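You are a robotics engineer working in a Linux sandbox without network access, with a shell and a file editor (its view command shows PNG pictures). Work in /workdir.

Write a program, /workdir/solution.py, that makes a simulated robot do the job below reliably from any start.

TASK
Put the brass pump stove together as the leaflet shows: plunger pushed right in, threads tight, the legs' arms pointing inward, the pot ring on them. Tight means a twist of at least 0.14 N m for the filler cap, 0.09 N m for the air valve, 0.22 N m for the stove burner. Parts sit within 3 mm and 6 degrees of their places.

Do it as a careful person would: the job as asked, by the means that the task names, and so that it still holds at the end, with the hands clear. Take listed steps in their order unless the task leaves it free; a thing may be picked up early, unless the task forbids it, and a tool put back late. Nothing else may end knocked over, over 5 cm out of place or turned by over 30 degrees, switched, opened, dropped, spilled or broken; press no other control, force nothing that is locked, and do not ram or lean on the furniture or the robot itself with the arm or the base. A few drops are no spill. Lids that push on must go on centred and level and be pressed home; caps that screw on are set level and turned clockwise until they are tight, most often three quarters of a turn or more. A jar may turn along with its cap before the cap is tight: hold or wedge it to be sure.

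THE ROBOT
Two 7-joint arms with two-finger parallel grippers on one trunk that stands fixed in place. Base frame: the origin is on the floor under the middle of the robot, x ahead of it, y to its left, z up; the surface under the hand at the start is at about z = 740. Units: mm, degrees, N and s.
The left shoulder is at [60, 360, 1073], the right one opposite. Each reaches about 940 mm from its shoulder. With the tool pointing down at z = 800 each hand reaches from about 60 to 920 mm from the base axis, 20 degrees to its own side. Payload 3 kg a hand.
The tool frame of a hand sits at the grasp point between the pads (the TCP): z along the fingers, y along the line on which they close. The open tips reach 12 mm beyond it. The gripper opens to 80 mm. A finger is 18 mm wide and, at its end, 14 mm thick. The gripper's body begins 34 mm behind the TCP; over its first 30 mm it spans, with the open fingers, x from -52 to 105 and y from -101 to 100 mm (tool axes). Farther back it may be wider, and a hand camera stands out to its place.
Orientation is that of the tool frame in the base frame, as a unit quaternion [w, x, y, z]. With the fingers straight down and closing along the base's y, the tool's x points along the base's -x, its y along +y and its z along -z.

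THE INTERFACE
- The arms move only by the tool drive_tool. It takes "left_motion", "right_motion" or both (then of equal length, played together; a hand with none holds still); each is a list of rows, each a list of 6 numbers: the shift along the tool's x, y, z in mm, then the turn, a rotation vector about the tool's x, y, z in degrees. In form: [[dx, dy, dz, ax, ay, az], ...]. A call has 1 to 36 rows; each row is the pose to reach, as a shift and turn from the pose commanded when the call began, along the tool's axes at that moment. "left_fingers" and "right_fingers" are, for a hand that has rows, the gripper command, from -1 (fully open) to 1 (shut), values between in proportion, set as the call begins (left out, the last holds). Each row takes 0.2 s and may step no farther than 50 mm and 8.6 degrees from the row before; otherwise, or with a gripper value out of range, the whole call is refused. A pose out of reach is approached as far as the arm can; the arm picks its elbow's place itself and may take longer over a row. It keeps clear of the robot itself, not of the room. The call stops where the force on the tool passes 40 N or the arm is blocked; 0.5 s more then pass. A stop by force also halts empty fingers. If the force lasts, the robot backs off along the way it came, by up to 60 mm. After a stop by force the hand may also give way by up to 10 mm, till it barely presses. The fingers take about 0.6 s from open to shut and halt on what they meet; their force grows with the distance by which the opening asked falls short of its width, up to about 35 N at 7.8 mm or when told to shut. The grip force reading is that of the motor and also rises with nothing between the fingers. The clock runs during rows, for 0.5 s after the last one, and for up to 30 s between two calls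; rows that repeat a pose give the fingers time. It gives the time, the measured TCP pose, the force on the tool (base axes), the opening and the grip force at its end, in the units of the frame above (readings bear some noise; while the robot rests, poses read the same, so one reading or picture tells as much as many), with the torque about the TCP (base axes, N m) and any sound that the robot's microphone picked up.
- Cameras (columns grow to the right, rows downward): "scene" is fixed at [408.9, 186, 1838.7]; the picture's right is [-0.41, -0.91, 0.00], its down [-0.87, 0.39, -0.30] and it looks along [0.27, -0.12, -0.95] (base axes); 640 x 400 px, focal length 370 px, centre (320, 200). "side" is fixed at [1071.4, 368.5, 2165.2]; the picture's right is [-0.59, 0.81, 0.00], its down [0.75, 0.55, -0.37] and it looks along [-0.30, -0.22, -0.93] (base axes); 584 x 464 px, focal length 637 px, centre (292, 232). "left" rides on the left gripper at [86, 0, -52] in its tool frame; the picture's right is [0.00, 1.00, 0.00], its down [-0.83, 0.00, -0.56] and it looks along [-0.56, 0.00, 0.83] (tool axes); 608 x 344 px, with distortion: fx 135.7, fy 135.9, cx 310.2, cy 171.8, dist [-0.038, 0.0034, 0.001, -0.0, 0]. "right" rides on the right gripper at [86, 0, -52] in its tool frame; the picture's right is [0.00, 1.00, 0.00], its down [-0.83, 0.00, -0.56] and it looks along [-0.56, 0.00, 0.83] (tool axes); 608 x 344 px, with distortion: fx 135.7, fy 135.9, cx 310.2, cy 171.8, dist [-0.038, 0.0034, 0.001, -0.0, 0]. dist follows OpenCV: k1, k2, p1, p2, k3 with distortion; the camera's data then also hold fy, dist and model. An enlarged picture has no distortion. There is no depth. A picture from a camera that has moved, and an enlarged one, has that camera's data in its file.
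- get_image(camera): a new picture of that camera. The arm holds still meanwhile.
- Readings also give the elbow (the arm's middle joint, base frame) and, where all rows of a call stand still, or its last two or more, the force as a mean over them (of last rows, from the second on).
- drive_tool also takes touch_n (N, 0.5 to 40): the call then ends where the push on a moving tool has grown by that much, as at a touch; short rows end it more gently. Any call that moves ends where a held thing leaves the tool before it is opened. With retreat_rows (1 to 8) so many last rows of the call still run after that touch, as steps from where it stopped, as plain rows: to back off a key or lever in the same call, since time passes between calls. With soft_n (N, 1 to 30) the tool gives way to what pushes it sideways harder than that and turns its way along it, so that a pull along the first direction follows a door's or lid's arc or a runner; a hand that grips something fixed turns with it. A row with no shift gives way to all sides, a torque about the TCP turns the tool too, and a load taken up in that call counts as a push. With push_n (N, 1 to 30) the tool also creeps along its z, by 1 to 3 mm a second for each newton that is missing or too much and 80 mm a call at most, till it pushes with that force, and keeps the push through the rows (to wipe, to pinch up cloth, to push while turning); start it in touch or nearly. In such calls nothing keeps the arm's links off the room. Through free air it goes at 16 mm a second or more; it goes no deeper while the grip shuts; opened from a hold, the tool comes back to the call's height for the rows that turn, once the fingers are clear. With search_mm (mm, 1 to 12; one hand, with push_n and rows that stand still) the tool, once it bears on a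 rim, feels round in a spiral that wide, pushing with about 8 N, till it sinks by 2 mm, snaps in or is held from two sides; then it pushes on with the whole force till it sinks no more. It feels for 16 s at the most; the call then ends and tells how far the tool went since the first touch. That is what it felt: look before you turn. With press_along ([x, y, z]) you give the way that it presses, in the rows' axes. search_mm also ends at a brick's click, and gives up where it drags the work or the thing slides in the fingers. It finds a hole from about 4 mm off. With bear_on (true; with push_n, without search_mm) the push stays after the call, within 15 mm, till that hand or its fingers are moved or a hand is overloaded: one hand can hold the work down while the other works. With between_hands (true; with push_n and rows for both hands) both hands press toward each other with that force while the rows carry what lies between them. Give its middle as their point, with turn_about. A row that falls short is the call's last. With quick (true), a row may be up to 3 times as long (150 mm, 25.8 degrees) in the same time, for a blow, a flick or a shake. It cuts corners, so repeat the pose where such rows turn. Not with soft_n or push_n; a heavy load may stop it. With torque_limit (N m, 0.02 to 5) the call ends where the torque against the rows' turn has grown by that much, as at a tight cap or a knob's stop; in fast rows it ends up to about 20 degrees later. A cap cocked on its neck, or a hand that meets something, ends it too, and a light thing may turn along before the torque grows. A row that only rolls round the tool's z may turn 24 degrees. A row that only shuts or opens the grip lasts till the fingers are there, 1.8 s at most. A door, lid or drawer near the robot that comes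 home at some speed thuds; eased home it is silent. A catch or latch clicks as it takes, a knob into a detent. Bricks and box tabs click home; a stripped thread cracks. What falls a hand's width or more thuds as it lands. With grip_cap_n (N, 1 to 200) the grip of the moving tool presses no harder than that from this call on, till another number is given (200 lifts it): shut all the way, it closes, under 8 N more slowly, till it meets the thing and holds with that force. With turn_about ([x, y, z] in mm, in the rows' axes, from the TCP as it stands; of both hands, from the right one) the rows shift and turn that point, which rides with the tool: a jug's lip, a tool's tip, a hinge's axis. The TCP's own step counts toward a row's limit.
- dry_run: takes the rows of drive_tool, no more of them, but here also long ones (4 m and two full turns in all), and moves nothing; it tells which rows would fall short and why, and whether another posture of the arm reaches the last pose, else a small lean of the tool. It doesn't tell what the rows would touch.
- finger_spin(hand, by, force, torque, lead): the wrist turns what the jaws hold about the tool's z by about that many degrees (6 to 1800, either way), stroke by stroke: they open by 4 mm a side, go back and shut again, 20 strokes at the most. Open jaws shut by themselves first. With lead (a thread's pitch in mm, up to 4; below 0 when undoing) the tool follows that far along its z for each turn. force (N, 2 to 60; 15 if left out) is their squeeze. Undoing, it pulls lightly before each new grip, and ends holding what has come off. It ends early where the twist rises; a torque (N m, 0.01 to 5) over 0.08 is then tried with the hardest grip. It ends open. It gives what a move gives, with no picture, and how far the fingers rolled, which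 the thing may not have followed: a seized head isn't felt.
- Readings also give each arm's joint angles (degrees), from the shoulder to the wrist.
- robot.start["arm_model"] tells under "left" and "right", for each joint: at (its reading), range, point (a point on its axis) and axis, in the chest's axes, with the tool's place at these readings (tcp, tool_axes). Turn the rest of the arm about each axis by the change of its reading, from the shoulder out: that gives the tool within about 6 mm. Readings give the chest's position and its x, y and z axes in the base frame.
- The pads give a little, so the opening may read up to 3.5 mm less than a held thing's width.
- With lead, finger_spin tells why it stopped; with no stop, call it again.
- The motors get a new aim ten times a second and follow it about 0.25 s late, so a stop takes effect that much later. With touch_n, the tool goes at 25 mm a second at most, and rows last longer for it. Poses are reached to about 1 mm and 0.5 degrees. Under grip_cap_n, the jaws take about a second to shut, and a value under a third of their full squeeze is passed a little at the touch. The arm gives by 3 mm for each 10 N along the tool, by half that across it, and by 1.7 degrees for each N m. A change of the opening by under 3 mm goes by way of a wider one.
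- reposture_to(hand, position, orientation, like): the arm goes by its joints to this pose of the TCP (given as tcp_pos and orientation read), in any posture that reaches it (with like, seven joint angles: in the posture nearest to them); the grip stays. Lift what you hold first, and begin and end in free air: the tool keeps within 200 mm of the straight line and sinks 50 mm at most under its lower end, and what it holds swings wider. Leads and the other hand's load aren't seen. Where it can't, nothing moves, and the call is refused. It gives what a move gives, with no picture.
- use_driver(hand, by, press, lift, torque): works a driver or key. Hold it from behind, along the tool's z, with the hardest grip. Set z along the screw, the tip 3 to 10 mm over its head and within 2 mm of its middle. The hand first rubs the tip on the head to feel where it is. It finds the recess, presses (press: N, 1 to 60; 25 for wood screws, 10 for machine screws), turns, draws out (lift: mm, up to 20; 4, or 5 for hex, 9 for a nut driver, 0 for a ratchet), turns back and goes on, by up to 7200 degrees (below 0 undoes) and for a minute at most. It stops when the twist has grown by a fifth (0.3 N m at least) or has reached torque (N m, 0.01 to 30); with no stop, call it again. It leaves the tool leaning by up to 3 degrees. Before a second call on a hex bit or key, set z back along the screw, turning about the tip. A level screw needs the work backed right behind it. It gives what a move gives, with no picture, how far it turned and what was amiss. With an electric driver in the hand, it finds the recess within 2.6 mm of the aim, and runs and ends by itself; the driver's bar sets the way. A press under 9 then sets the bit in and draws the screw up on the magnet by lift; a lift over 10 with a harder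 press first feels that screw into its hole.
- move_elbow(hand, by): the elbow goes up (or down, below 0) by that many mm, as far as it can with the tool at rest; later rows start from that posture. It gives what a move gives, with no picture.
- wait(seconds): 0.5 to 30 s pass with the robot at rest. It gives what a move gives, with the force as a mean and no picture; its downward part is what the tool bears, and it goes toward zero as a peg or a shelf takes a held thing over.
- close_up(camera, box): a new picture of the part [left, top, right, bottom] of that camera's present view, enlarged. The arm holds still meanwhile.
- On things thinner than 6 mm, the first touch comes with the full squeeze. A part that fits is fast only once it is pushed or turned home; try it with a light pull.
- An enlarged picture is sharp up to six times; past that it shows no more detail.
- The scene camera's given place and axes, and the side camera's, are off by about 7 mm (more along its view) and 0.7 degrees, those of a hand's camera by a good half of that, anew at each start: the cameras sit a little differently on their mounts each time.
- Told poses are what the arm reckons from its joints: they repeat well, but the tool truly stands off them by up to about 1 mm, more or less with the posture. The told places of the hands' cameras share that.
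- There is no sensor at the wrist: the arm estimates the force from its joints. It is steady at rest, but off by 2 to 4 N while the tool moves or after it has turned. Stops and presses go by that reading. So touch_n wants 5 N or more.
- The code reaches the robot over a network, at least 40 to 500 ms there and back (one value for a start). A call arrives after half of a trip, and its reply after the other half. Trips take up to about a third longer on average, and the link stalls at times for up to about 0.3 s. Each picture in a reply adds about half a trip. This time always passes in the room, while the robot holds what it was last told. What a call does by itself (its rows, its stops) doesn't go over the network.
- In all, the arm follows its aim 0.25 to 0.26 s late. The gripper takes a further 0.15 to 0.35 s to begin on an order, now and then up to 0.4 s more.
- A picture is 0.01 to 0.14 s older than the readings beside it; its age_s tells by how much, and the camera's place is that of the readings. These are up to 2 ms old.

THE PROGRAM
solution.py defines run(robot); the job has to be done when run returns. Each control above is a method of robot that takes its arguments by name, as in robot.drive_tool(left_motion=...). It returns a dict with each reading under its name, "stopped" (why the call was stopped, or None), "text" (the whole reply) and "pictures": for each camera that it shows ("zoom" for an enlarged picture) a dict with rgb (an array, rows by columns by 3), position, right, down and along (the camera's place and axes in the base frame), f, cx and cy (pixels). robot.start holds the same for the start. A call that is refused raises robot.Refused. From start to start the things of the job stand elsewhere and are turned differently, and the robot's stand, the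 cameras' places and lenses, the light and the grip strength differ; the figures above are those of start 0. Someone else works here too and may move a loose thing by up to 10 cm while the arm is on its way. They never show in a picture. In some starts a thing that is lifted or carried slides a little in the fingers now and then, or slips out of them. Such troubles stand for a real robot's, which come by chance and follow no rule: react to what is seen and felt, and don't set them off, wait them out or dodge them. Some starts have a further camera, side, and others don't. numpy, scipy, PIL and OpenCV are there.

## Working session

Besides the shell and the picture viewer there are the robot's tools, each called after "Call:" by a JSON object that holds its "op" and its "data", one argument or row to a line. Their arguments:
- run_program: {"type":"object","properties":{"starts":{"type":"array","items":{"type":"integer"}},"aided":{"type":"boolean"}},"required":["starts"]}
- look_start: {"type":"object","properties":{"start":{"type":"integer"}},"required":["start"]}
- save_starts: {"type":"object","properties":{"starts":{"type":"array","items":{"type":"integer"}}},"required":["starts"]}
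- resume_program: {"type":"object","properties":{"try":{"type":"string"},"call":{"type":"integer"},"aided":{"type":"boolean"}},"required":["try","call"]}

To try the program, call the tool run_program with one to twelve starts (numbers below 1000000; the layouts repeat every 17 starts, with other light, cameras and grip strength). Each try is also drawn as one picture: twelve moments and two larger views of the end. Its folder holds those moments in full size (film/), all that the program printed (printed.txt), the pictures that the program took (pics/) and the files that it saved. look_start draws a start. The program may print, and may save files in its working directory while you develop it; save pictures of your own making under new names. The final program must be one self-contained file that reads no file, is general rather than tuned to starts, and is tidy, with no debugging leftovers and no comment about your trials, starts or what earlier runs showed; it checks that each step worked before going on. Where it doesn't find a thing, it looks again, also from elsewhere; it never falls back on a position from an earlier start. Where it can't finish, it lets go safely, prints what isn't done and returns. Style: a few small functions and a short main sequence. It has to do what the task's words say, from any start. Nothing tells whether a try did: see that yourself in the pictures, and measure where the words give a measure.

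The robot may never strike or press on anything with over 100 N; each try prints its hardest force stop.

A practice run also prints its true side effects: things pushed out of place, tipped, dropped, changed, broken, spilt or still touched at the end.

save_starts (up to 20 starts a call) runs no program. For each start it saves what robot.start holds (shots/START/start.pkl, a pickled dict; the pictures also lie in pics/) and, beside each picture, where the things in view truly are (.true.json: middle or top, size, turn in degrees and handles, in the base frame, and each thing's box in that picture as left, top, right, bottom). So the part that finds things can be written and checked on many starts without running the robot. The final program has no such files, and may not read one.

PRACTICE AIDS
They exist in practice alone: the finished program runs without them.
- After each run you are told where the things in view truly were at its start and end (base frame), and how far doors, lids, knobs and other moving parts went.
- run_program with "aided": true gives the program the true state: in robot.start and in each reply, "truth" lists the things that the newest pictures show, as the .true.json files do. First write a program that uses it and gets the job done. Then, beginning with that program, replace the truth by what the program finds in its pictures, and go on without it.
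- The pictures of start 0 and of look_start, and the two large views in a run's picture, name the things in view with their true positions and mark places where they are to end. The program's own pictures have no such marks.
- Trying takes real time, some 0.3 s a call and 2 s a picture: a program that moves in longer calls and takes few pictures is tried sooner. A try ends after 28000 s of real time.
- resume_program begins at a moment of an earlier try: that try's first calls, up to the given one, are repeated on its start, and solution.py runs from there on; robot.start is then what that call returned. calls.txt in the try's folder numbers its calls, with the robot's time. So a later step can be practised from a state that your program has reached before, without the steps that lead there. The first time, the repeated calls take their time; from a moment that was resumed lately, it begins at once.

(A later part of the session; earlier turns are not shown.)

```bash
cd /workdir; cat src/i_look.py; cat dev/lg.py; ls runs | tail -8
```

```text
# ---------------------------------------------------------------- looking

STATIONS = [(550, 110, -12, 0), (710, 130, -10, 12), (720, 350, 8, 12), (550, 360, 10, 0)]
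OTHER_STATIONS = [(630, 20, 0, 5), (740, 40, -20, 16), (780, 240, 0, 15), (620, 250, 0, 0), (640, 390, 0, 5)]
ON_BURNER_BOARD = {PLUNGER: shift(-94, 39.5, 33) @ turn(x=90),
                   **{leg: at @ shift(0.5, 0, 12) @ turn(y=-2) for leg, at in zip(LEGS, HOLDERS)}}


def station(arm, x, y, yaw, lean):
    """The tool's pose that puts its camera high over a place on its own side."""
    return upright(x, arm.sign * y, TABLE + 340, arm.sign * yaw) @ turn(y=-lean) @ shift(*-MOUNT[:3, 3])


def survey(robot):
    """Looks over the table with both hands and calibrates their cameras. Gives the room and the wide shots."""
    arms, wide, far, fingers = [Arm(robot, "left"), Arm(robot, "right")], [], [], {}
    for arm, other in (arms, arms[::-1]):
        arm.other = other
        other.glide(other.home, 45)
        for place in STATIONS:
            arm.glide(station(arm, *place), 45)
            wide.append((arm, arm.panorama()))
            far.append((arm, Shot(arm.enlarge((310, 202), 220), arm.pose @ arm.mount)))
        fingers[arm] = arm.enlarge((310, 236), 180)
    calibrate(wide + far, fingers)
    shots = [shot for _, shot in wide]
    return Room(arms, shots), shots


def viewpoints(room, arm, thing):
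    """Two poses from which the hand's camera sees the thing well and from different sides."""
    obstacles, boxes, found = Obstacles(room, arm), hand_boxes(0, 80, 20), []
    for offset in product((-220, -150, -80, -10), (-150, -80, 0, 80, 150), (150, 210, 280)):
        eye = thing.middle + offset + UP * thing.shape.radius / 2
        pose = upright(*eye) @ shift(*-MOUNT[:3, 3])
        if offset[0] > -offset[2] and all(obstacles.admit(shift(z=z) @ pose, boxes) for z in (0, -20)):
            hidden = sum(shape.hides(apply(inv(at), thing.points), apply(inv(at), eye)).mean()
                         for shape, at in screens_near(thing, thing.pose))
            found.append((np.linalg.norm(offset) / 60 + 3 * arm.posture(pose).strain + 8 * hidden, unit(offset), pose))
    if len(found) < 2:
        raise Trouble(f"there is no view of the {thing.name}")
    pair = min(combinations(found, 2), key=lambda p: p[0][0] + p[1][0] + max(50 - angle(p[0][1], p[1][1]), 0) / 6)
    return sorted((pose for *_, pose in pair), key=lambda pose: distance(pose[:3, 3], arm.pose[:3, 3]))


def likeliest(thing, pose, shots, reach):
    """The best fit of a thing near a pose, lying that way or any other."""
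    step, middle = 1.2 + thing.shape.radius / 50, apply(pose, thing.shape.middle)
    fits = best_fits(thing, [shift(z=z) @ pose for z in (0, -4, 4, -8, 8)], shots, reach, step, 1)
    for tilt in thing.tilts + thing.leanings:
        fits += best_fits(thing, resting_poses(thing, middle, tilt), shots, reach, step, 2)
    fits = respun_fits(thing, fits, shots)
    if thing in PARTS and all(fit.share < 0.55 for fit in fits):
        fits += tumbled_fits(thing, middle, shots, reach)
    return max(fits, key=lambda fit: fit.merit, default=Fit(pose, 0, 0))


def inspect(room, thing):
    """Looks closely from two sides at where the thing should be, and notes how it lies if it is there."""
    arm, shots = min(room.arms, key=lambda arm: (bool(arm.load), distance(arm.shoulder, thing.middle))), []
    reach = 16 + thing.shape.radius / 8
    arm.open_wide()
    for pose in viewpoints(room, arm, thing):
        travel(room, arm, pose)
        shots.append(arm.shoot(thing.points, reach + 8))
    best = likeliest(thing, thing.pose, shots, reach)
    if distance(apply(best.pose, thing.shape.middle), thing.middle) > 8:
        best = likeliest(thing, best.pose, shots, reach)
    screens = screens_near(thing, best.pose)
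    singly = [refine(thing.shape, best.pose, [shot], FREE, (0.5,), screens) for shot in shots]
    thing.in_doubt = best.share < 0.42 or any(fit.share < 0.22 and fit.length > best.length / 4 for fit in singly)
    if not thing.in_doubt:
        thing.move_to(settled(thing, best.pose))
    return not thing.in_doubt


def locate(room, thing, shots):
    """Inspects the likeliest places in wide shots till the thing is found."""
    hints = [thing.middle] if thing in known() else []
    before, thing.pose, tried = thing.pose, None, []
    for fit in candidates(room, thing, shots, hints):
        middle = apply(fit.pose, thing.shape.middle)
        fresh = all(distance(middle, other) > 12 for other in tried)
        if fit.share > 0.3 and len(tried) < 3 and fresh and room.from_edge([middle]) > 4:
            thing.pose = before
            thing.move_to(fit.pose)
            if inspect(room, thing):
                return True
            before, thing.pose, tried = thing.pose, None, [*tried, middle]
    thing.pose = before
    return False


def search(room, thing):
    """Looks for a thing from one station after another, beginning near where it last was."""
    last = np.array([700, 0, TABLE]) if thing.pose is None else thing.middle
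    for places in (STATIONS, OTHER_STATIONS):
        views, shots = [(arm, station(arm, *place)) for arm in room.arms if not arm.load for place in places], []
        views = [(arm, pose) for arm, pose in views if Obstacles(room, arm).admit(pose, hand_boxes(0, 80, 10))]
        for arm, pose in sorted(views, key=lambda view: distance(view[1][:3, 3], last)):
            arm.open_wide()
            travel(room, arm, pose)
            shots.append(arm.panorama())
            if len(shots) in (3, len(views)) and locate(room, thing, shots):
                return
    raise Trouble(f"the {thing.name} is nowhere to be seen")


def refind(room, thing):
    if thing.pose is None or not inspect(room, thing):
        search(room, thing)


def find_all(room, shots):
    """Finds the boards, what their holders carry, and then all that is loose."""
    for thing in THINGS:
        thing.pose, thing.riders, thing.misses, thing.in_doubt = None, (), (), True
    find_boards(room, shots)
    for thing, at in ON_BURNER_BOARD.items() if BURNER_BOARD in known() else ():
        pose, leans = BURNER_BOARD.pose @ at, 3 * (thing in LEGS)
        fit = refine(thing.shape, pose, nearest_shots(shots, pose[:3, 3], 4), np.diag([3, 3, 0, leans, leans, 3]),
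                     (4, 3, 2, 1, 0.7, 0.5))
        thing.pose, thing.in_doubt = (fit.pose, False) if fit.share > 0.25 else (None, True)
    for thing in 2 * [TANK, POT_RING, *SMALL_PARTS] + [PLUNGER, *LEGS]:
        if thing.pose is None:
            locate(room, thing, shots)
    for thing in THINGS:
        if thing.pose is None:
            with suppress(Trouble):
                search(room, thing)


def track(thing, shot, pivot, axes, slides, freedom):
    """Corrects the pose of a thing that may have turned about one of the axes and slid a little along two ways."""
    screens, stride = screens_near(thing, thing.pose), np.degrees(3.5 / thing.shape.radius)
    turns = [EYE, *(about(pivot, turn(*k * stride * axis)) for axis in axes for k in range(-6, 7) if k)]
    rough = max((sweep(thing.shape, motion @ thing.pose, [shot], 10, 1.25, screens, slides) for motion in turns),
                key=lambda fit: fit.share)
    stay, jump = (refine(thing.shape, pose, [shot], freedom, screens=screens) for pose in (thing.pose, rough.pose))
    way = distance(*(apply(fit.pose, thing.shape.middle) for fit in (stay, jump)))
    fit = jump if jump.share > stay.share + min(0.02 + 0.02 * way, 0.12) else stay
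    if fit.share < 0.28:
        raise Trouble(f"the {thing.name} is not where it was thought to be")
    thing.move_to(fit.pose)


def sight(arm, thing):
    """Corrects the pose of a thing at rest, or in the other hand, by one picture."""
    shot = arm.shoot(thing.points)
    if thing is arm.other.load:
        track(thing, shot, thing.middle, [arm.other.pose[:3, 1]], shot.pose[:3, :2].T, 2 * np.eye(6))
        arm.other.hold = inv(arm.other.pose) @ thing.pose
    else:
        track(thing, shot, thing.middle, [UP] * bool(thing.period), AXES[:2], FLAT)


def sight_load(arm):
    """Corrects how the load sits in the hand: it may have sunk in the fingers or swung between them."""
    shot, across = arm.shoot(arm.load.points), arm.pose[:3, 1]
    axes = [across, UP] if arm.load is POT_RING else [across]
    freedom = block_diag([0.6 * cross(across, UP), 2 * across, 3 * UP], [*1.5 * AXES, 4 * across])
    track(arm.load, shot, (arm.pose @ PADS)[:3, 3], axes, np.array([across, UP]), freedom)
    arm.hold = inv(arm.pose) @ arm.load.pose


# lg.py RUN [from [to]] : compact log; unremarkable sights are left out unless -a
import sys,re,glob
A=[a for a in sys.argv[1:] if a[0]!='-'];lo=int(A[1]) if len(A)>1 else 0;hi=int(A[2]) if len(A)>2 else 1e9
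for f in sorted(glob.glob(f'/workdir/runs/{A[0]}/log.txt')):
  print('==',f[14:-8]);out=''
  for l in open(f):
    m=re.match(r'#(\d+) (\d+)s (.*)',l)
    if not m:out+='\n'+l.rstrip();continue
    n,t,r=int(m[1]),m[2],re.sub(r'\s+',' ',m[3]).replace('[ ','[').replace(' ]',']').strip()
    if not lo<=n<=hi:continue
    r=re.sub(r'-?0\.(?=[ \]])','0',r)
    for w in('filler ','air ','pump ','spirit ','flame '):r=r.replace(w,'')
    r=re.sub(r'stop stopped in row (\d+) \(\w+ hand\): the force on the tool changed.*',r'touch\1',r)
    if '-a' not in sys.argv:
        e=re.search(r'ERR\[(.*?)\] tilt (\d+)/(\d+)',r);sh=re.search(r'sh ([\d./]+)',r);d=re.search(r' d \[(.*?)\] \[(.*?)\]',r)
        big=lambda s:max(abs(float(x)) for x in s.split())
        if sh and 'False' not in r and max(map(float,sh[1].split('/')))>(.42 if 'inspect' in r else .36) and not(e and(big(e[1])>2.6 or abs(int(e[2])-int(e[3]))>2)) and not(d and(big(d[1])>2.2 or big(d[2])>3)):continue
        if r.startswith(('width','touch','!! Not done')) or re.match(r't-?\d',r) or 'slipped' in r or 'check_seat valve' in r and 'tilt 0/0' in r:continue
        if r.startswith('seat'):r='seat'+r[5:]
        r=re.sub(r'togo (\S+) twist (\S+) \[(.*)\]',lambda m:m[2]+'@'+m[3].split(' ')[-1][:-2],r)
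        r=re.sub(r' F \[.*','',r);r=re.sub(r' at \[.*?\]','',r);r=re.sub(r'(lower short \S+) .*',r'\1',r).replace('lower short ','low')
        r=re.sub(r'take (.*?) (l|r)\w+ \[(\S+) (\S+) (\S+)\] open(\d+) cost.*',lambda m:'take %s %s^%.0f'%(m[1],m[2].upper(),(float(m[3])**2+float(m[4])**2)**.5),r)
    if r.startswith(('STEP','END')):out+=f'\n#{n} {t}s '+re.sub(r'STEP (fit_part )?','',r if 'END' in r else r.split(' cpu')[0]).upper()
    elif len(r)>45 or '-a' in sys.argv or r[:2]=='!!':out+=f'\n  #{n} '+r
    else:out+='; '+r
  print(out.strip('\n'))
039_start50
040_start52
040_start54
040_start57
040_start58
040_start59
040_start61
gt.pkl
```

```bash
cd /workdir; cat src/c_parts.py; cat dev/harness.py; cat dev/build.py
```

```text
# ---------------------------------------------------------------- the stove and its boards

ANY_SIDE, ANY_PITCH, FLIP = range(0, 360, 15), range(-84, 85, 6), turn(x=180)
SIDEWAYS, STEEP = np.arange(60, 121, 6), range(-36, 37, 12)
SOCKETS, NECK = [turn(z=a) @ shift(90) for a in (60, 180, 300)], turn(z=-120) @ shift(56.1)
DISC = {"tilts": (0, 180), "leanings": (28, 75, 152, 105)}
HOLDERS, BOARD = [shift(108, y) for y in (20, -40, -100)], box(-134.4, 134.4, -119.4, 119.4, 0, 12)


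@dataclass
class Grip:
    """Where the pads may sit on a thing, from which sides of its axis and how much pitched against it.

    The hand may come in askew by the `skews`, which the thing takes up by turning as the fingers shut.
    It stays `back` mm short, to pinch with its tips what lies flat.
    """
    at: np.ndarray
    width: float
    sides: tuple = ANY_SIDE
    pitches: tuple = ANY_PITCH
    cost: float = 0
    skews: tuple = (0,)
    back: float = 0


def round_grips(width, from_above, from_below):
    return [Grip(shift(z=from_above), width), Grip(shift(z=from_below) @ FLIP, width, pitches=range(-24, 85, 6))]


@dataclass
class Thread:
    """Its turns and lead, the twist that is tight, the opening that clears the part, and how far it has got."""
    turns: float
    lead: float
    tight: float
    opening: float
    to_go: float = 0
    felt_tight: bool = False


@dataclass(eq=False)
class Thing:
    """It looks the same again after `period` degrees, lies still at the `tilts` and may lean at the `leanings`.

    Its `seat` is in the tank's frame. It meets the stove `entry` mm before it gets there, and has `play` mm there.
    The `misses` are the tool's poses at which taking it has failed.
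    """
    name: str
    shape: Shape
    grips: list = ()
    seat: np.ndarray = None
    entry: float = 0
    spins: tuple = ANY_SIDE
    thread: Thread = None
    colour: str = None
    play: float = 2.5
    period: float = 0
    tilts: tuple = (0,)
    leanings: tuple = ()
    pose: np.ndarray = None
    riders: tuple = ()
    misses: tuple = ()
    in_doubt: bool = True

    @property
    def middle(self):
        return apply(self.pose, self.shape.middle)

    @property
    def points(self):
        return apply(self.pose, self.shape.shell)

    def move_to(self, pose):
        """Notes a new pose, for the thing and for all that rides on it."""
        for rider in self.riders:
            rider.pose = pose @ inv(self.pose) @ rider.pose
        self.pose = pose


TANK = Thing("tank", Shape(
    Solid([(0, 9.6), (78.4, 9.6), (80.5, 10.5), (81.4, 12.6), (81.4, 52.9), (79.6, 55.6), (62, 69.4), (30, 79), (0, 82)],
          polygon(96)),
    Solid([(0, 75), (8.55, 75), (8.55, 100), (3.5, 100), (3.5, 116), (0, 116)], SLIM), rod(9.6, 60, 88, SLIM, NECK),
    Solid([(0, 70), (11.9, 70), (11.9, 108), (10, 108), (8, 106), (8, 75), (0, 75)], SLIM, shift(z=35) @ turn(y=90)),
    *(Solid([(0, 0), (6.8, 0), (6.8, 58), (5.5, 58), (3.6, 56.6), (3.6, 24), (0, 24)], SQUARE, at) for at in SOCKETS),
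    spacing=3),
    [Grip(shift(99, 0, 37), 23.8, (0, 180), STEEP), *(Grip(at @ shift(3, 0, 50), 13.6, (0, 180), STEEP) for at in SOCKETS)],
    colour="brass", period=360)
CAP = Thing("filler cap", Shape(
    Solid([(0, 9), (10, 9), (10, 1.6), (11.6, 0), (15, 0), (15, 13), (6.75, 13), (6.75, 22), (4.55, 22), (2.85, 20.3),
           (2.85, 13), (0, 13)])),
    round_grips(30, 9, 6.5), NECK @ shift(z=79.5), 8.5, thread=Thread(3, 1.5, 0.14, 40), colour="brass",
    tilts=(0, 180), leanings=(28, 134, 90))
VALVE = Thing("air valve", Shape(
    Solid([(0, 0), (2.5, 0), (2.5, 8.2), (6, 8.2), (6, 11.5), (0, 11.5)], SLIM),
    rod(1, -1.65, 1.65, [(4.7, -8.5), (13.6, -1.9), (13.6, 7.5), (-13.6, 7.5), (-13.6, -1.9), (-4.7, -8.5)],
        shift(z=20) @ turn(x=90)), spacing=1),
    [Grip(shift(z=21.5), 3.6, (0, 180)), Grip(shift(z=24), 3.6, (0, 180), cost=1, skews=range(-32, 33, 8)),
     Grip(shift(z=22.5), 27.2, (90, 270), cost=4),
     Grip(shift(z=22.5), 27.2, (90, 270), (*SIDEWAYS, *-SIDEWAYS), back=3),
     *(Grip(shift(z=13.7) @ turn(x=face), 27.5, (0, 180), STEEP, cost=22, back=2) for face in (104, -104))],
    NECK @ shift(z=93.3), 8.2, thread=Thread(3, 1, 0.09, 36), colour="steel", period=180, tilts=(0, 104), leanings=(70,))
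PLUNGER = Thing("pump plunger", Shape(
    Solid([(0, 0), (5.5, 0), (7.4, 2.5), (7.4, 9.8), (2.6, 9.8), (2.6, 58), (5, 58), (7.4, 60.5), (7.4, 70), (10.8, 70),
           (10.8, 88), (8.5, 91), (0, 91)], SLIM)),
    [Grip(shift(z=82.5), 21.6, pitches=(90, -90))], shift(38, 0, 35) @ turn(y=90), 70, tilts=(88,))
DISH = Thing("spirit dish", Shape(Solid([(4.3, 0), (21, 0), (24, 2.8), (24, 11.9), (21.4, 11.9), (21.4, 2), (4.3, 2)])),
             round_grips(48, 9, 3), shift(z=100), 16, colour="brass", **DISC)
BURNER = Thing("burner", Shape(
    Solid([(0, 13), (3.6, 13), (3.6, 1.6), (5.2, 0), (9.8, 0), (9.8, 14.4), (7.3, 14.4), (7.3, 23.4), (0, 23.4)], SLIM),
    Solid([(0, 43), (23.7, 43), (23.7, 46), (19.9, 46), (19.9, 58.2), (17.5, 60.5), (12, 60.5), (12, 66.3), (10.3, 67.8),
           (0, 67.8)])),
    [Grip(shift(z=55.4), 39.8, pitches=(0,)), Grip(shift(z=44.5), 47.4, cost=1), Grip(shift(z=6) @ FLIP, 19)],
    shift(z=103), 13, thread=Thread(4, 1.25, 0.22, 58), tilts=(0, 180), leanings=(73, 100, 45, 135))
RING = Thing("flame ring", Shape(Solid([(21.1, 0), (24.9, 0), (27.3, 7.5), (27.3, 17.9), (24.3, 17.9)])),
             round_grips(54.6, 13, 9), shift(z=149), 14.5, colour="black", **DISC)
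SPREADER = Thing("flame spreader", Shape(
    Solid([(0, 8), (12.3, 8), (12.3, 1.5), (13.8, 0), (16, 0), (16, 13.8), (9, 16.2), (0, 17)])),
    round_grips(32, 13.4, 6.5), shift(z=163.5), 7.3, colour="steel", **DISC)
LEG = Shape(Solid([(0, 0), (2, 0), (3.4, 2), (3.4, 169), (2, 173), (0, 173)], SQUARE), box(-50, 0, -3.4, 3.4, 157, 164),
            spacing=2)
LEG_GRIPS = [Grip(shift(z=158), 6.8, (0, 180)), Grip(shift(z=135), 6.8, (90, 270), cost=3),
             *(Grip(shift(z=z), 6.8, range(0, 360, 90), pitches, abs(z - 100) / 12, back=3)
               for z, pitches in [*product((100, 112, 75, 50), [-SIDEWAYS]), *product((75, 50), [SIDEWAYS])])]
LEGS = [Thing(f"leg {k + 1}", LEG, LEG_GRIPS, at @ shift(z=24), 34, (0,), colour="black", play=7, period=360,
              tilts=(90, -90)) for k, at in enumerate(SOCKETS)]
POT_RING = Thing("pot ring", Shape(
    Solid([(63.1, 0), (76.9, 0), (76.9, 9), (63.1, 9)], polygon(96)),
    *(box(64, 77, -2.5, 2.5, 8.7, 12.8, turn(z=a)) for a in range(0, 360, 60)), spacing=3),
    [Grip(turn(z=a) @ shift(70, 0, 5), 14.2, (90, 270), (0, -15, 15, -30, 30)) for a in range(0, 360, 20) if a % 60],
    shift(z=188), 9, range(0, 360, 60), colour="steel", period=60, leanings=(8,))
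BURNER_BOARD = Thing("burner board", Shape(
    BOARD, *(rod(10, 11, 42, SQUARE, at) for at in HOLDERS), box(-110, -78, -44, -38, 11, 22),
    box(-110, -78, 31, 37, 11, 25.6), *(box(x, x + 4.6, -44, -38, 11, 27.8) for x in (-110, -82.6)),
    *(box(x, x + 4.6, 31, 37, 25, 30.6) for x in (-106.4, -86.2)), spacing=3),
    [Grip(shift(-94, y, 23.4), 6, (0, 180), (0,)) for y in (-41, 34)], period=360)
GRATE_BOARD = Thing("grate board", Shape(
    BOARD, box(-21, 111, 31, 39, 11, 22), box(-21, 111, -39, -31, 11, 22),
    Solid([(3.2, 11), (9, 11), (9, 24), (3.2, 24)], SLIM, shift(-92)), spacing=3), period=360)

PARTS = [CAP, VALVE, PLUNGER, DISH, BURNER, RING, SPREADER, *LEGS, POT_RING]
SMALL_PARTS = [RING, DISH, BURNER, SPREADER, CAP, VALVE]
BOARDS = [BURNER_BOARD, GRATE_BOARD]
THINGS = [*BOARDS, TANK, *PARTS]




# ======== dev harness
import pickle, time, sys, traceback, builtins
np.set_printoptions(suppress=True, linewidth=200, precision=1)
cv2.setNumThreads(1)
ALL = (*BOARDS, TANK, *PARTS)
TN = dict(zip(ALL, ['burner board', 'grate board', 'brass stove tank', 'filler cap', 'air valve', 'pump plunger', 'spirit dish', 'stove burner', 'flame ring', 'flame spreader'] + 3 * ['stove leg'] + ['pot ring']))
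G = globals(); TROUBLES = []; DROP0 = list(DROP)
class Proxy:
    def __init__(s, robot, n):
        s.r, s.start, s.Refused, s.n, s.truth, s.last = robot, robot.start, robot.Refused, n, [], robot.start
    def __getattr__(s, name):
        def call(**k):
            s.n += 1
            if s.last.get('time_s', 0) - s.start.get('time_s', 0) > LIMIT or len(TROUBLES) > MAXT: raise SystemExit
            r = getattr(s.r, name)(**k)
            if name == 'close_up': s.truth = r.get('truth') or []
            else:
                s.last = r
                builtins.print(s.n, name, *[np.round(r[h + x]).astype(int) for h in ('left', 'right') for x in ('_tcp_pos', '_joint angles', '_elbow')], file=open('trace.txt', 'a'))
                if r.get('stopped'): log('   stop', r['stopped'][:75])
                if 'search_mm' in k: log('   search', [l[:90] for l in r['text'].split('\n') if 'first touch' in l])
                for l in r['text'].split('\n'):
                    if any(w in l for w in ('sound', 'thud', 'click', 'crack', 'heard')): log('   SOUND', l[:100])
            return r
        return call
def log(*a):
    with open('log.txt', 'a') as f: builtins.print('#%d %ds' % (P.n, P.last.get('time_s', 0)), *a, file=f)
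def print(*a):
    log('!!', *a); builtins.print(*a); TROUBLES.append(a)
def err(th):
    ts = [t for t in P.truth if t['name'] == TN[th]]
    if not ts or th.pose is None: return ''
    c = apply(th.pose, (th.shape.low + th.shape.high) / 2)
    t = min(ts, key=lambda t: distance(c, t['centre']))
    yaw = ' yaw%.1f' % ((heading(th.pose[:3, 0]) - t['yaw'] + th.period / 2) % th.period - th.period / 2) if th.period and th not in BOARDS else ''
    return 'ERR%s tilt %.0f/%d%s' % (c - t['centre'], angle(th.pose[:3, 2], UP), t['tilt'], yaw)
def overlay(shot, th, pose):
    im = (255 * (shot.rgb / 255) ** .7).astype('u1')
    pts, px, n, d, w = shot.trace(th.shape, pose, screens_near(th, pose))
    if len(px):
        _, m = shot.nearest_edges(px, n, d, max(.9, .4 * shot.scale(apply(pose, th.shape.middle))))
        for (x, y), q in zip(px.round().astype(int), m): im[y, x] = (0, 255, 0) if q > .4 else (255, 0, 255)
    return im[..., ::-1]
def keep(tag, th, shots, before, **more):
    cv2.imwrite('v%04d.jpg' % P.n, np.vstack([overlay(s, th, th.pose) for s in shots]), [1, 90])
    pickle.dump(dict(tag=tag, name=th.name, before=before, after=th.pose, poses=[t.pose for t in ALL], truth=P.truth, **more,
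                     shots=[(cv2.imencode('.png', s.rgb)[1], s.focal, s.centre, s.pose, [(sh is PALM, p) for sh, p in s.screens]) for s in shots]), open('s%04d.pkl' % P.n, 'wb'))
def hook(name, owner=None):
    def deco(g):
        f = getattr(owner, name) if owner else G[name]
        h = lambda *a, **k: g(f, *a, **k)
        setattr(owner, name, h) if owner else G.__setitem__(name, h)
    return deco
FITS, SHOTS = [], []
@hook('refine')
def _(f, *a, **k):
    r = f(*a, **k); FITS.append(r.share); return r
@hook('shoot', Arm)
def _(f, *a, **k):
    r = f(*a, **k); SHOTS[:] = SHOTS[-1:] + [r]; return r
@hook('track')
def _(f, th, shot, *a):
    before, who = th.pose, sys._getframe(2).f_code.co_name; FITS.clear()
    try: return f(th, shot, *a)
    finally:
        log('  ', who, th.name, 'sh', '/'.join('%.2f' % x for x in FITS), 'd', th.middle - apply(before, th.shape.middle), as_row(th.pose @ inv(before))[3:], err(th)); keep(who, th, [shot], before, args=a)
@hook('inspect')
def _(f, room, th):
    before = th.pose; FITS.clear(); r = f(room, th)
    log('  inspect', th.name, r, 'sh', '/'.join('%.2f' % x for x in sorted(FITS)[::-1][:3]), th.middle, 'tilt%.0f yaw%.0f' % (angle(th.pose[:3, 2], UP), heading(th.pose[:3, 0])), 'd%.0f' % distance(th.middle, apply(before, th.shape.middle)), err(th)); keep('inspect', th, SHOTS, before); return r
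@hook('take')
def _(f, room, th, g):
    log(' take', th.name, g.arm.side, lean_and_yaw(th.pose @ g.at), 'at', g.at[:3, 3], 'open%.0f cost%.1f' % (g.opening, g.cost)); f(room, th, g); log('   width', g.arm.width)
@hook('route')
def _(f, room, a, goal, step):
    R = f(room, a, goal, step); th = a.load
    if th and th.name in DROP:
        DROP.remove(th.name); k = np.random.default_rng().integers(0, max(1, min(len(R) - 3, 26)))
        a.follow(R[:k]); a.load = None; a.follow(R[k:k + 4], **{a.side + '_fingers': 1 - (a.width + 8) / 40})
        log('   DROP', th.name, k, len(R), a.pose[:3, 3]); a.set_fingers(0); a.load = th; a.glide(a.pose)
    return R
@hook('lower')
def _(f, arm, *a, **k):
    r = f(arm, *a, **k); log('   lower short %.1f' % r, lean_and_yaw(arm.pose), 'F', P.last[arm.side + '_ft_force']); return r
@hook('check_seat')
def _(f, room, th):
    r = f(room, th); log('   seat', np.array(r)); return r
@hook('stroke')
def _(f, arm, th, *a):
    r = f(arm, th, *a)
    log('   %s%.0f' % ('T' if r[1] else 't', 100 * (G['TW'] - arm.twist)))
    return r
@hook('roll', Arm)
def _(f, arm, *a, **k):
    r = f(arm, *a, **k); G['TW'] = arm.twist; return r
@hook('persist')
def _(f, room, step, th):
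    if th in TANK.riders: return True
    if step is not restore_board: log('STEP', step.__name__, th.name, 'cpu%d real%d' % (time.process_time(), time.time() - T0)); save(room)
    if STOP == th.name and step is fit_part: raise SystemExit
    return f(room, step, th) or bool(log('GAVE UP', th.name)) or DROP0 != ['']
def save(room):
    idx = lambda t: ALL.index(t) if t else None
    pickle.dump(dict(things=[(t.pose, [idx(r) for r in t.riders], t.in_doubt) for t in ALL], room={k: v for k, v in room.__dict__.items() if k != 'arms'},
                     arms=[dict({k: v for k, v in a.__dict__.items() if k not in ('robot', 'other')}, load=idx(a.load)) for a in room.arms]), open('ck%d.pkl' % P.n, 'wb'))
def restore(path):
    d = pickle.load(open(path, 'rb')); room = Room.__new__(Room); room.__dict__ = d['room']; room.arms = [Arm.__new__(Arm), Arm.__new__(Arm)]
    for t, (p, r, q) in zip(ALL, d['things']): t.pose, t.riders, t.in_doubt = p, tuple(ALL[i] for i in r), q
    for a, o, s in zip(room.arms, room.arms[::-1], d['arms']):
        a.__dict__ = dict(s, robot=P, other=o, load=None if s['load'] is None else ALL[s['load']])
    for t in TANK.riders:
        if t.thread: t.thread.felt_tight = True
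    for a in room.arms: a.note(P.start); a.home = upright(570, 350 * a.sign, 1120)
    return room
@hook('run')
def _(f, robot):
    global P, T0
    T0 = time.time(); P = Proxy(robot, RESUME[1] if RESUME else 0)
    try:
        if RESUME:
            room = restore('/workdir/runs/%s/ck%d.pkl' % RESUME); G['survey'] = lambda r: (room, []); G['find_all'] = lambda *a: None
        G['experiment'](room if RESUME else None) if 'experiment' in G else f(P)
    except SystemExit: pass
    except Exception: print("CRASH", repr(sys.exc_info()[1]), [(x.name, x.lineno) for x in traceback.extract_tb(sys.exc_info()[2]) if x.name not in ("_", "<lambda>")][-5:])
    log('END cpu%d real%d' % (time.process_time(), time.time() - T0))
@hook('nudge')
def _(f, room, th):
    log(' nudge', th.name, th.middle); r = f(room, th); log(' nudged', r); return r
@hook('put_away')
def _(f, room, arm):
    log(' put_away', arm.load.name); return f(room, arm)
# build.py [final] | [stop=NAME] [resume=RUN:CALL] [limit=SIMSECS] [maxt=TROUBLES] [drop=NAME,NAME] [exp=FILE with experiment(room)]
import sys,glob
o=dict(a.split('=') for a in sys.argv[1:] if '=' in a)
s=''.join(open(f).read() for f in sorted(glob.glob('/workdir/src/*.py'))).rstrip('\n')+'\n'
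if 'final' not in sys.argv:
    r=o.get('resume');s+='\nSTOP=%r\nRESUME=%r\n'%(o.get('stop'),r and (r.split(':')[0],int(r.split(':')[1])))+'LIMIT=%s\nMAXT=%s\nDROP=%r\n'%(o.get('limit',2000),o.get('maxt',6),o.get('drop','').split(','))+open('/workdir/dev/harness.py').read()+(open(o['exp']).read() if 'exp' in o else '')
compile(s,'s','exec');open('/workdir/solution.py','w').write(s)
```

```bash
cd /workdir; python dev/lg.py '040_start54' | cut -c1-260 | head -50; python dev/lg.py '040_start58' | cut -c1-260 | head -40
```

```text
== 040_start54
#89 161s PLACE_TANK TANK; take tank L^0; take tank L^0; take tank R^0
#130 257s CAP; take tank L^0; take cap L^14; low4.1; seat[4. 1. 0.6]; T0; T22; T27; T9; T19; seat[-0.5 0.1 0.3]
#223 412s VALVE; take valve L^0; DROP valve 1 13 [580.4 260.9 847.]; SOUND heard: thud
  #244 inspect valve False sh 0.25/0.24/0.24 [579.6 261.1 753.8] tilt0 yaw-46 d0 ERR[125.6 -405.9 748.8] tilt 0/104 yaw-52.3
  #327 inspect valve False sh 0.29/0.26/0.26 [582. -514.1 753.6] tilt48 yaw180 d0 ERR[128. -1181.1 748.6] tilt 48/104 yaw-6.0
  #327 !! Trouble: the valve is nowhere to be seen.
  #339 inspect valve False sh 0.29/0.27/0.27 [582. -514.1 753.6] tilt48 yaw180 d0 ERR[128. -1181.1 748.6] tilt 48/104 yaw-6.0
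  #400 inspect valve False sh 0.32/0.30/0.29 [582.5 -513.6 753.] tilt45 yaw0 d0 ERR[128.5 -1180.6 748.] tilt 45/104 yaw-6.0
  #426 inspect valve False sh 0.30/0.30/0.27 [582.5 -513.1 753.5] tilt45 yaw0 d0 ERR[128.5 -1180.1 748.5] tilt 45/104 yaw-6.0
  #426 !! Trouble: the valve is nowhere to be seen.
  #438 inspect valve False sh 0.30/0.27/0.26 [582.5 -513.1 753.5] tilt45 yaw0 d0 ERR[128.5 -1180.1 748.5] tilt 45/104 yaw-6.0
  #457 inspect valve False sh 0.28/0.27/0.26 [603.6 -515.2 759.5] tilt168 yaw-0 d0 ERR[149.6 -1182.2 754.5] tilt 168/104 yaw-6.2
  #503 inspect valve False sh 0.29/0.27/0.27 [579.7 -514. 752.4] tilt47 yaw180 d0 ERR[125.7 -1181. 747.4] tilt 47/104 yaw-6.2
  #529 inspect valve False sh 0.28/0.27/0.27 [579.8 -513.9 752.7] tilt47 yaw180 d0 ERR[125.8 -1180.9 747.7] tilt 47/104 yaw-6.3
  #529 !! Trouble: the valve is nowhere to be seen.
  #541 inspect valve False sh 0.32/0.32/0.32 [579.8 -513.9 752.7] tilt47 yaw180 d0 ERR[125.8 -1180.9 747.7] tilt 47/104 yaw-6.3
  #560 inspect valve False sh 0.31/0.30/0.29 [594.8 -516.1 756.8] tilt39 yaw180 d0 ERR[140.8 -1183.1 751.8] tilt 39/104 yaw-6.3
  #591 inspect valve False sh 0.31/0.25/0.25 [594.6 -516. 757.] tilt39 yaw180 d0 ERR[140.6 -1183. 752.] tilt 39/104 yaw-6.3
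  #610 inspect valve False sh 0.30/0.30/0.30 [582.3 -514.5 753.4] tilt49 yaw-180 d0 ERR[128.3 -1181.5 748.4] tilt 49/104 yaw-5.9
  #636 inspect valve False sh 0.32/0.26/0.26 [582.3 -514.1 753.9] tilt50 yaw180 d0 ERR[128.3 -1181.1 748.9] tilt 50/104 yaw-6.0
  #636 !! Trouble: the valve is nowhere to be seen.
  #648 inspect valve False sh 0.27/0.27/0.26 [582.3 -514.1 753.9] tilt50 yaw180 d0 ERR[128.3 -1181.1 748.9] tilt 50/104 yaw-6.0
  #709 inspect valve False sh 0.31/0.29/0.29 [581.2 -512.2 756.2] tilt49 yaw0 d0 ERR[127.2 -1179.2 751.2] tilt 49/104 yaw-5.6
  #735 inspect valve False sh 0.38/0.31/0.28 [582.6 -511.2 757.] tilt47 yaw-180 d0 ERR[128.6 -1178.2 752.] tilt 47/104 yaw-5.7
  #735 !! Trouble: the valve is nowhere to be seen.
  #747 inspect valve False sh 0.38/0.28/0.28 [582.6 -511.2 757.] tilt47 yaw-180 d0 ERR[128.6 -1178.2 752.] tilt 47/104 yaw-5.7
  #766 inspect valve False sh 0.31/0.31/0.31 [566.5 -495.6 757.] tilt64 yaw-0 d0 ERR[112.5 -1162.6 752.] tilt 64/104 yaw-6.2
  #797 inspect valve False sh 0.33/0.31/0.30 [566.5 -495.6 756.9] tilt64 yaw-0 d0 ERR[112.5 -1162.6 751.9] tilt 64/104 yaw-6.2
  #816 inspect valve False sh 0.40/0.28/0.28 [577.5 -514.2 752.7] tilt47 yaw-180 d0 ERR[123.5 -1181.2 747.7] tilt 47/104 yaw-5.8
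  #842 inspect valve False sh 0.40/0.29/0.28 [597.7 -512.8 754.8] tilt48 yaw180 d0 ERR[143.7 -1179.8 749.8] tilt 48/104 yaw-6.1
  #846 inspect valve False sh 0.28/0.27/0.26 [577.5 -514.2 752.7] tilt47 yaw-180 d0 ERR[123.5 -1181.2 747.7] tilt 47/104 yaw-5.8
  #846 !! Trouble: the valve is nowhere to be seen.; GAVE UP valve
#846 1375s PLUNGER
  #850 inspect valve False sh 0.30/0.28/0.28 [577.5 -514.2 752.7] tilt47 yaw-180 d0 ERR[123.5 -1181.2 747.7] tilt 47/104 yaw-5.8
  #869 inspect valve False sh 0.32/0.31/0.30 [581.1 -516.5 757.3] tilt39 yaw180 d0 ERR[127.1 -1183.5 752.3] tilt 39/104 yaw-6.0
  #873 inspect valve False sh 0.25/0.24/0.24 [595.9 -515.7 759.3] tilt169 yaw1 d0 ERR[141.9 -1182.7 754.3] tilt 169/104 yaw-5.3
  #904 inspect valve False sh 0.30/0.30/0.29 [581.2 -515.6 759.2] tilt39 yaw-180 d0 ERR[127.2 -1182.6 754.2] tilt 39/104 yaw-6.0
  #908 inspect valve False sh 0.30/0.29/0.26 [595.8 -515.5 759.7] tilt169 yaw1 d0 ERR[141.8 -1182.5 754.7] tilt 169/104 yaw-5.3
  #928 inspect valve False sh 0.34/0.26/0.25 [595.1 -511.9 755.2] tilt47 yaw-180 d0 ERR[141.1 -1178.9 750.2] tilt 47/104 yaw-5.8
  #954 inspect valve False sh 0.32/0.29/0.29 [820.5 299.3 758.1] tilt105 yaw5 d0 ERR[366.5 -367.7 753.1] tilt 105/104 yaw-1.5
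  #959 inspect valve False sh 0.32/0.31/0.29 [595.1 -511.4 755.8] tilt47 yaw-180 d0 ERR[141.1 -1178.4 750.8] tilt 47/104 yaw-5.8
  #959 !! Trouble: the valve is nowhere to be seen.
  #975 inspect valve False sh 0.26/0.26/0.26 [595.1 -511.4 755.8] tilt47 yaw-180 d0 ERR[141.1 -1178.4 750.8] tilt 47/104 yaw-5.8
  #994 inspect valve False sh 0.29/0.26/0.25 [585. -517. 755.5] tilt39 yaw-180 d0 ERR[131. -1184. 750.5] tilt 39/104 yaw-5.5
  #1041 inspect valve False sh 0.30/0.30/0.30 [606.2 -512.4 756.3] tilt50 yaw-180 d0 ERR[152.2 -1179.4 751.3] tilt 50/104 yaw-5.7
  #1045 inspect valve False sh 0.39/0.29/0.29 [586.3 -513.3 753.9] tilt46 yaw-180 d0 ERR[132.3 -1180.3 748.9] tilt 46/104 yaw-6.0
  #1070 inspect valve False sh 0.40/0.40/0.38 [827.1 299.1 753.9] tilt82 yaw-5 d0 ERR[373.1 -367.9 748.9] tilt 82/104 yaw-11.4
  #1075 inspect valve False sh 0.27/0.27/0.26 [608.2 -511.9 756.8] tilt49 yaw-180 d0 ERR[154.2 -1178.9 751.8] tilt 49/104 yaw-5.6
  #1079 inspect valve False sh 0.30/0.29/0.28 [586.3 -513.3 753.9] tilt46 yaw-180 d0 ERR[132.3 -1180.3 748.9] tilt 46/104 yaw-6.0
== 040_start58
#89 132s PLACE_TANK TANK; take burner R^0; low0.7; take spreader L^0; low0.6; take tank R^0
#139 275s CAP; take cap L^29; low4.6; seat[4.6 0.4 0.4]; T32; T39; T10; T28; seat[-0.3 0 0.3]
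#228 402s VALVE; take valve L^0; SOUND heard: thud; DROP valve 6 14 [619.1 51.1 876.8]
  #252 inspect valve False sh 0.32/0.30/0.28 [618.8 51.1 753.8] tilt0 yaw-46 d0 ERR[-356.2 349.1 748.8] tilt 0/104 yaw-28.5
  #343 !! Trouble: the valve is nowhere to be seen.
  #354 inspect valve False sh 0.33/0.33/0.32 [618.8 51.1 753.8] tilt0 yaw-46 d0 ERR[-356.2 349.1 748.8] tilt 0/104 yaw-28.5
  #371 !! Trouble: there is no view of the valve.
  #378 !! Trouble: there is no view of the valve.
  #384 !! Trouble: there is no view of the valve.
  #390 !! Trouble: there is no view of the valve.
  #396 !! Trouble: there is no view of the valve.; GAVE UP valve
#396 674s PLUNGER
  #396 !! Trouble: there is no view of the valve.
  #406 !! Trouble: there is no view of the valve.
  #416 !! Trouble: there is no view of the valve.
  #426 !! Trouble: there is no view of the valve.
  #436 !! Trouble: there is no view of the valve.
  #446 !! Trouble: there is no view of the valve.
  #456 !! Trouble: there is no view of the valve.; GAVE UP plunger
#456 756s DISH
  #456 !! Trouble: there is no view of the valve.
  #467 !! Trouble: there is no view of the valve.
  #479 !! Trouble: there is no view of the valve.
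  #491 !! Trouble: there is no view of the valve.
  #503 !! Trouble: there is no view of the valve.
  #515 !! Trouble: there is no view of the valve.
  #527 !! Trouble: there is no view of the valve.; GAVE UP dish
#527 883s BURNER
  #527 !! Trouble: there is no view of the valve.
#528 883s END CPU255 REAL1150
```

```bash
cd /workdir; python dev/lg.py '040_start57' | cut -c1-300 | head -50; python dev/lg.py '040_start59' | cut -c1-300 | head -60
```

```text
== 040_start57
#89 113s PLACE_TANK TANK; take tank L^0
#102 145s CAP; take cap L^0; low4.3; seat[4.4 0.2 0.3]; T34; T14; T20; seat[-0.3 0.2 0.2]
#186 260s PLACE_TANK TANK
#186 260s VALVE; take valve L^0; SOUND heard: thud; DROP valve 3 11 [660.9 59. 871.4]
  #209 inspect valve True sh 0.69/0.59/0.58 [636.6 51.2 743.6] tilt100 yaw145 d27 ERR[0.6 0.2 -1.4] tilt 100/104 yaw1.2; take tank R^12; take tank R^12; take tank L^0; take tank R^0; take valve L^2
  #268 sight valve sh 0.46/0.51 d [-1.6 -2.1 0] [0 0 -1.6] ERR[-1. -1.9 -1.4] tilt 100/104 yaw-0.4; low-0.7; take valve L^3; low0.4; take valve L^6
  #305 !! Trouble: no hand can get a good hold of the valve.; low0.6; take valve L^12; low2.6; seat[2.1 1.6 0.2]; T45; seat[-0.2 0.1 0.2]
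#396 760s PLUNGER; take plunger R^0; low65.3
  #412 stop stopped in row 3 (right hand): it sank and bears again, or is held from two
  #412 search ['the right tool went since the first touch: [-5.6, 66.5, 0.0]']; seat[0.2 1.2 1.]
#417 803s DISH; take dish L^0; low0.2; seat[-0.1 0.7 0.3]
#434 835s BURNER; take burner L^0; low5.4; seat[5.4 0.1 0.5]; T9; T45; T1; T16; T34; T16; T38; T13; T53; seat[0.3 0.3 0.6]
#540 1000s RING; take ring R^0
  #546 sight ring sh 0.17/0.61 d [0.1 6.7 0] [0 0 -0.3] ERR[0.8 0.8 0] tilt 0/0
  #546 !! Trouble: the ring has moved.; take ring R^0; low0.2; seat[0.7 0.7 0.2]
#572 1058s SPREADER; take spreader R^0
  #575 sight spreader sh 0.08/0.64 d [-2.3 7.7 0] [0 0 -0.1] ERR[1.6 0.7 0.5] tilt 0/0
  #575 !! Trouble: the spreader has moved.; take spreader R^0; low-0.4; seat[-0.3 0.3 0.1]
#602 1106s LEG 1; take leg 1 R^8
  #605 sight leg 1 sh 0.20/0.66 d [-0.3 3.4 0] [0 0 -2.3] ERR[1.3 0.9 -0.5] tilt 2/2 yaw-0.6; DROP leg 1 7 12 [742. -143. 990.2]; take burner board R^0
  #626 sight burner board sh 0.16/0.44 d [0.3 7.3 0] [0 0 -1.6] ERR[1.4 0.5 0] tilt 0/0
  #626 !! Trouble: the burner board has moved.
  #637 inspect leg 1 True sh 0.69/0.67/0.67 [729.4 -219.4 757.2] tilt90 yaw-59 d9 ERR[0.4 0.5 3.4] tilt 90/90 yaw0.2; take burner board R^0; take leg 1 R^6
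  #657 sight leg 1 sh 0.50/0.51 d [0.8 -0.5 0] [0 0 0.1] ERR[-0.3 -0.1 3.4] tilt 90/90 yaw-0.3; put_away leg 1
  #660 !! Trouble: there is no free way for the right arm.; put_away leg 1
  #660 !! Trouble: there is no free way for the right arm.; put_away leg 1
  #666 !! Trouble: there is no free way for the right arm.; put_away leg 1
  #672 !! Trouble: there is no free way for the right arm.; put_away leg 1
  #672 !! Trouble: there is no free way for the right arm.; GAVE UP leg 1
  #676 !! Trouble: the burner board cannot be taken hold of.; put_away leg 1
  #679 !! Trouble: there is no free way for the right arm.; put_away leg 1
  #679 !! Trouble: there is no free way for the right arm.; put_away leg 1
  #679 !! Trouble: there is no free way for the right arm.; put_away leg 1
  #679 !! Trouble: there is no free way for the right arm.; put_away leg 1
  #679 !! Trouble: there is no free way for the right arm.; put_away leg 1
  #679 !! Trouble: there is no free way for the right arm.; GAVE UP burner board
#679 1359s PLACE_TANK TANK
  #683 !! Trouble: there is no view of the burner board.; put_away leg 1
  #686 !! Trouble: there is no free way for the right arm.; put_away leg 1
  #686 !! Trouble: there is no free way for the right arm.; put_away leg 1
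  #686 !! Trouble: there is no free way for the right arm.; put_away leg 1
  #686 !! Trouble: there is no free way for the right arm.; put_away leg 1
  #686 !! Trouble: there is no free way for the right arm.; put_away leg 1
  #686 !! Trouble: there is no free way for the right arm.; GAVE UP tank
#686 1402s LEG 2
#687 1402s END CPU527 REAL2158
== 040_start59
#89 142s PLACE_TANK TANK; take burner R^0; low0.3; take tank R^12
#120 239s CAP; take cap L^34; low4.9; seat[4.1 0.2 0.2]; T-6; T11; T18; T14; T33; seat[-0.1 0.1 0.2]
#220 394s VALVE; take valve L^0; DROP valve 4 16 [653.4 245.4 862.5]
  #241 inspect valve False sh 0.55/0.34/0.32 [653.4 245.8 753.7] tilt0 yaw13 d0 ERR[-2.6 -47.2 -3.3] tilt 0/104 yaw18.0; take valve L^18; low3.1; seat[2.6 1. 0.1]; T45; seat[0.4 0.2 0.5]
#328 578s PLUNGER; take plunger R^0; low-0.6; seat[0 0.2 0.6]
#347 622s DISH; take dish L^0; low1.2; seat[0.6 0.6 0.2]
#365 661s BURNER; take burner R^0; low5.2; seat[5.5 0.2 0.3]; T22; T50; T6; T24; seat[0.8 0.3 0.3]
#447 808s RING; take ring R^0
  #450 sight ring sh 0.06/0.05 d [0 0 0] [0 0 0] ERR[-63.5 37.8 0] tilt 0/0
  #450 !! Trouble: the ring is not where it was thought to be.
  #462 inspect ring False sh 0.18/0.12/0.12 [733.5 -202.2 761.] tilt0 yaw0 d0 ERR[-74.5 43.8 0] tilt 0/0; nudge ring [808.9 -245.3 761.]; nudged False
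  #481 !! Trouble: no hand can get at the ring.; nudge ring [808.8 -245.2 761.]; nudged False
  #494 !! Trouble: no hand can get at the ring.; nudge ring [809.2 -244.9 761.]; nudged False
  #507 !! Trouble: no hand can get at the ring.; nudge ring [808.9 -245.1 761.]; nudged False
  #519 !! Trouble: no hand can get at the ring.; nudge ring [809. -245.2 761.]; nudged False
  #532 !! Trouble: no hand can get at the ring.; nudge ring [808.8 -245.2 761.]; nudged False
  #544 !! Trouble: no hand can get at the ring.; GAVE UP ring
#544 1122s SPREADER; take spreader R^0; low-0.7; seat[-0.6 0.7 0.3]
#560 1180s LEG 1; take leg 1 R^8; DROP leg 1 6 14 [777. -108.8 989.7]
  #583 inspect leg 1 True sh 0.82/0.59/0.59 [756.7 -142. 768.4] tilt82 yaw66 d70 ERR[-4.7 -18.3 16.7] tilt 82/77 yaw87.1; take leg 1 R^10
  #587 sight leg 1 sh 0.14/0.52 d [-1. -3.5 0] [0 0 2.7] ERR[-4.7 -22.3 16.7] tilt 82/77 yaw89.8; put_away leg 1
  #590 !! Trouble: there is no free way for the right arm.; put_away leg 1
  #598 !! Trouble: there is no free way for the right arm.; put_away leg 1
  #598 !! Trouble: there is no free way for the right arm.; put_away leg 1
  #604 !! Trouble: there is no free way for the right arm.; put_away leg 1
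  #610 !! Trouble: there is no free way for the right arm.; put_away leg 1
  #610 !! Trouble: there is no free way for the right arm.; GAVE UP leg 1
#610 1414s PLACE_TANK TANK; take tank L^0
#628 1477s LEG 2
  #628 !! Trouble: no hand can get at the leg 2.; put_away leg 1
  #631 !! Trouble: there is no free way for the right arm.; put_away leg 1
  #631 !! Trouble: there is no free way for the right arm.; put_away leg 1
  #631 !! Trouble: there is no free way for the right arm.; put_away leg 1
  #631 !! Trouble: there is no free way for the right arm.; put_away leg 1
  #631 !! Trouble: there is no free way for the right arm.; put_away leg 1
  #631 !! Trouble: there is no free way for the right arm.; GAVE UP leg 2
#631 1488s PLACE_TANK TANK
#632 1488s END CPU1014 REAL2831
```

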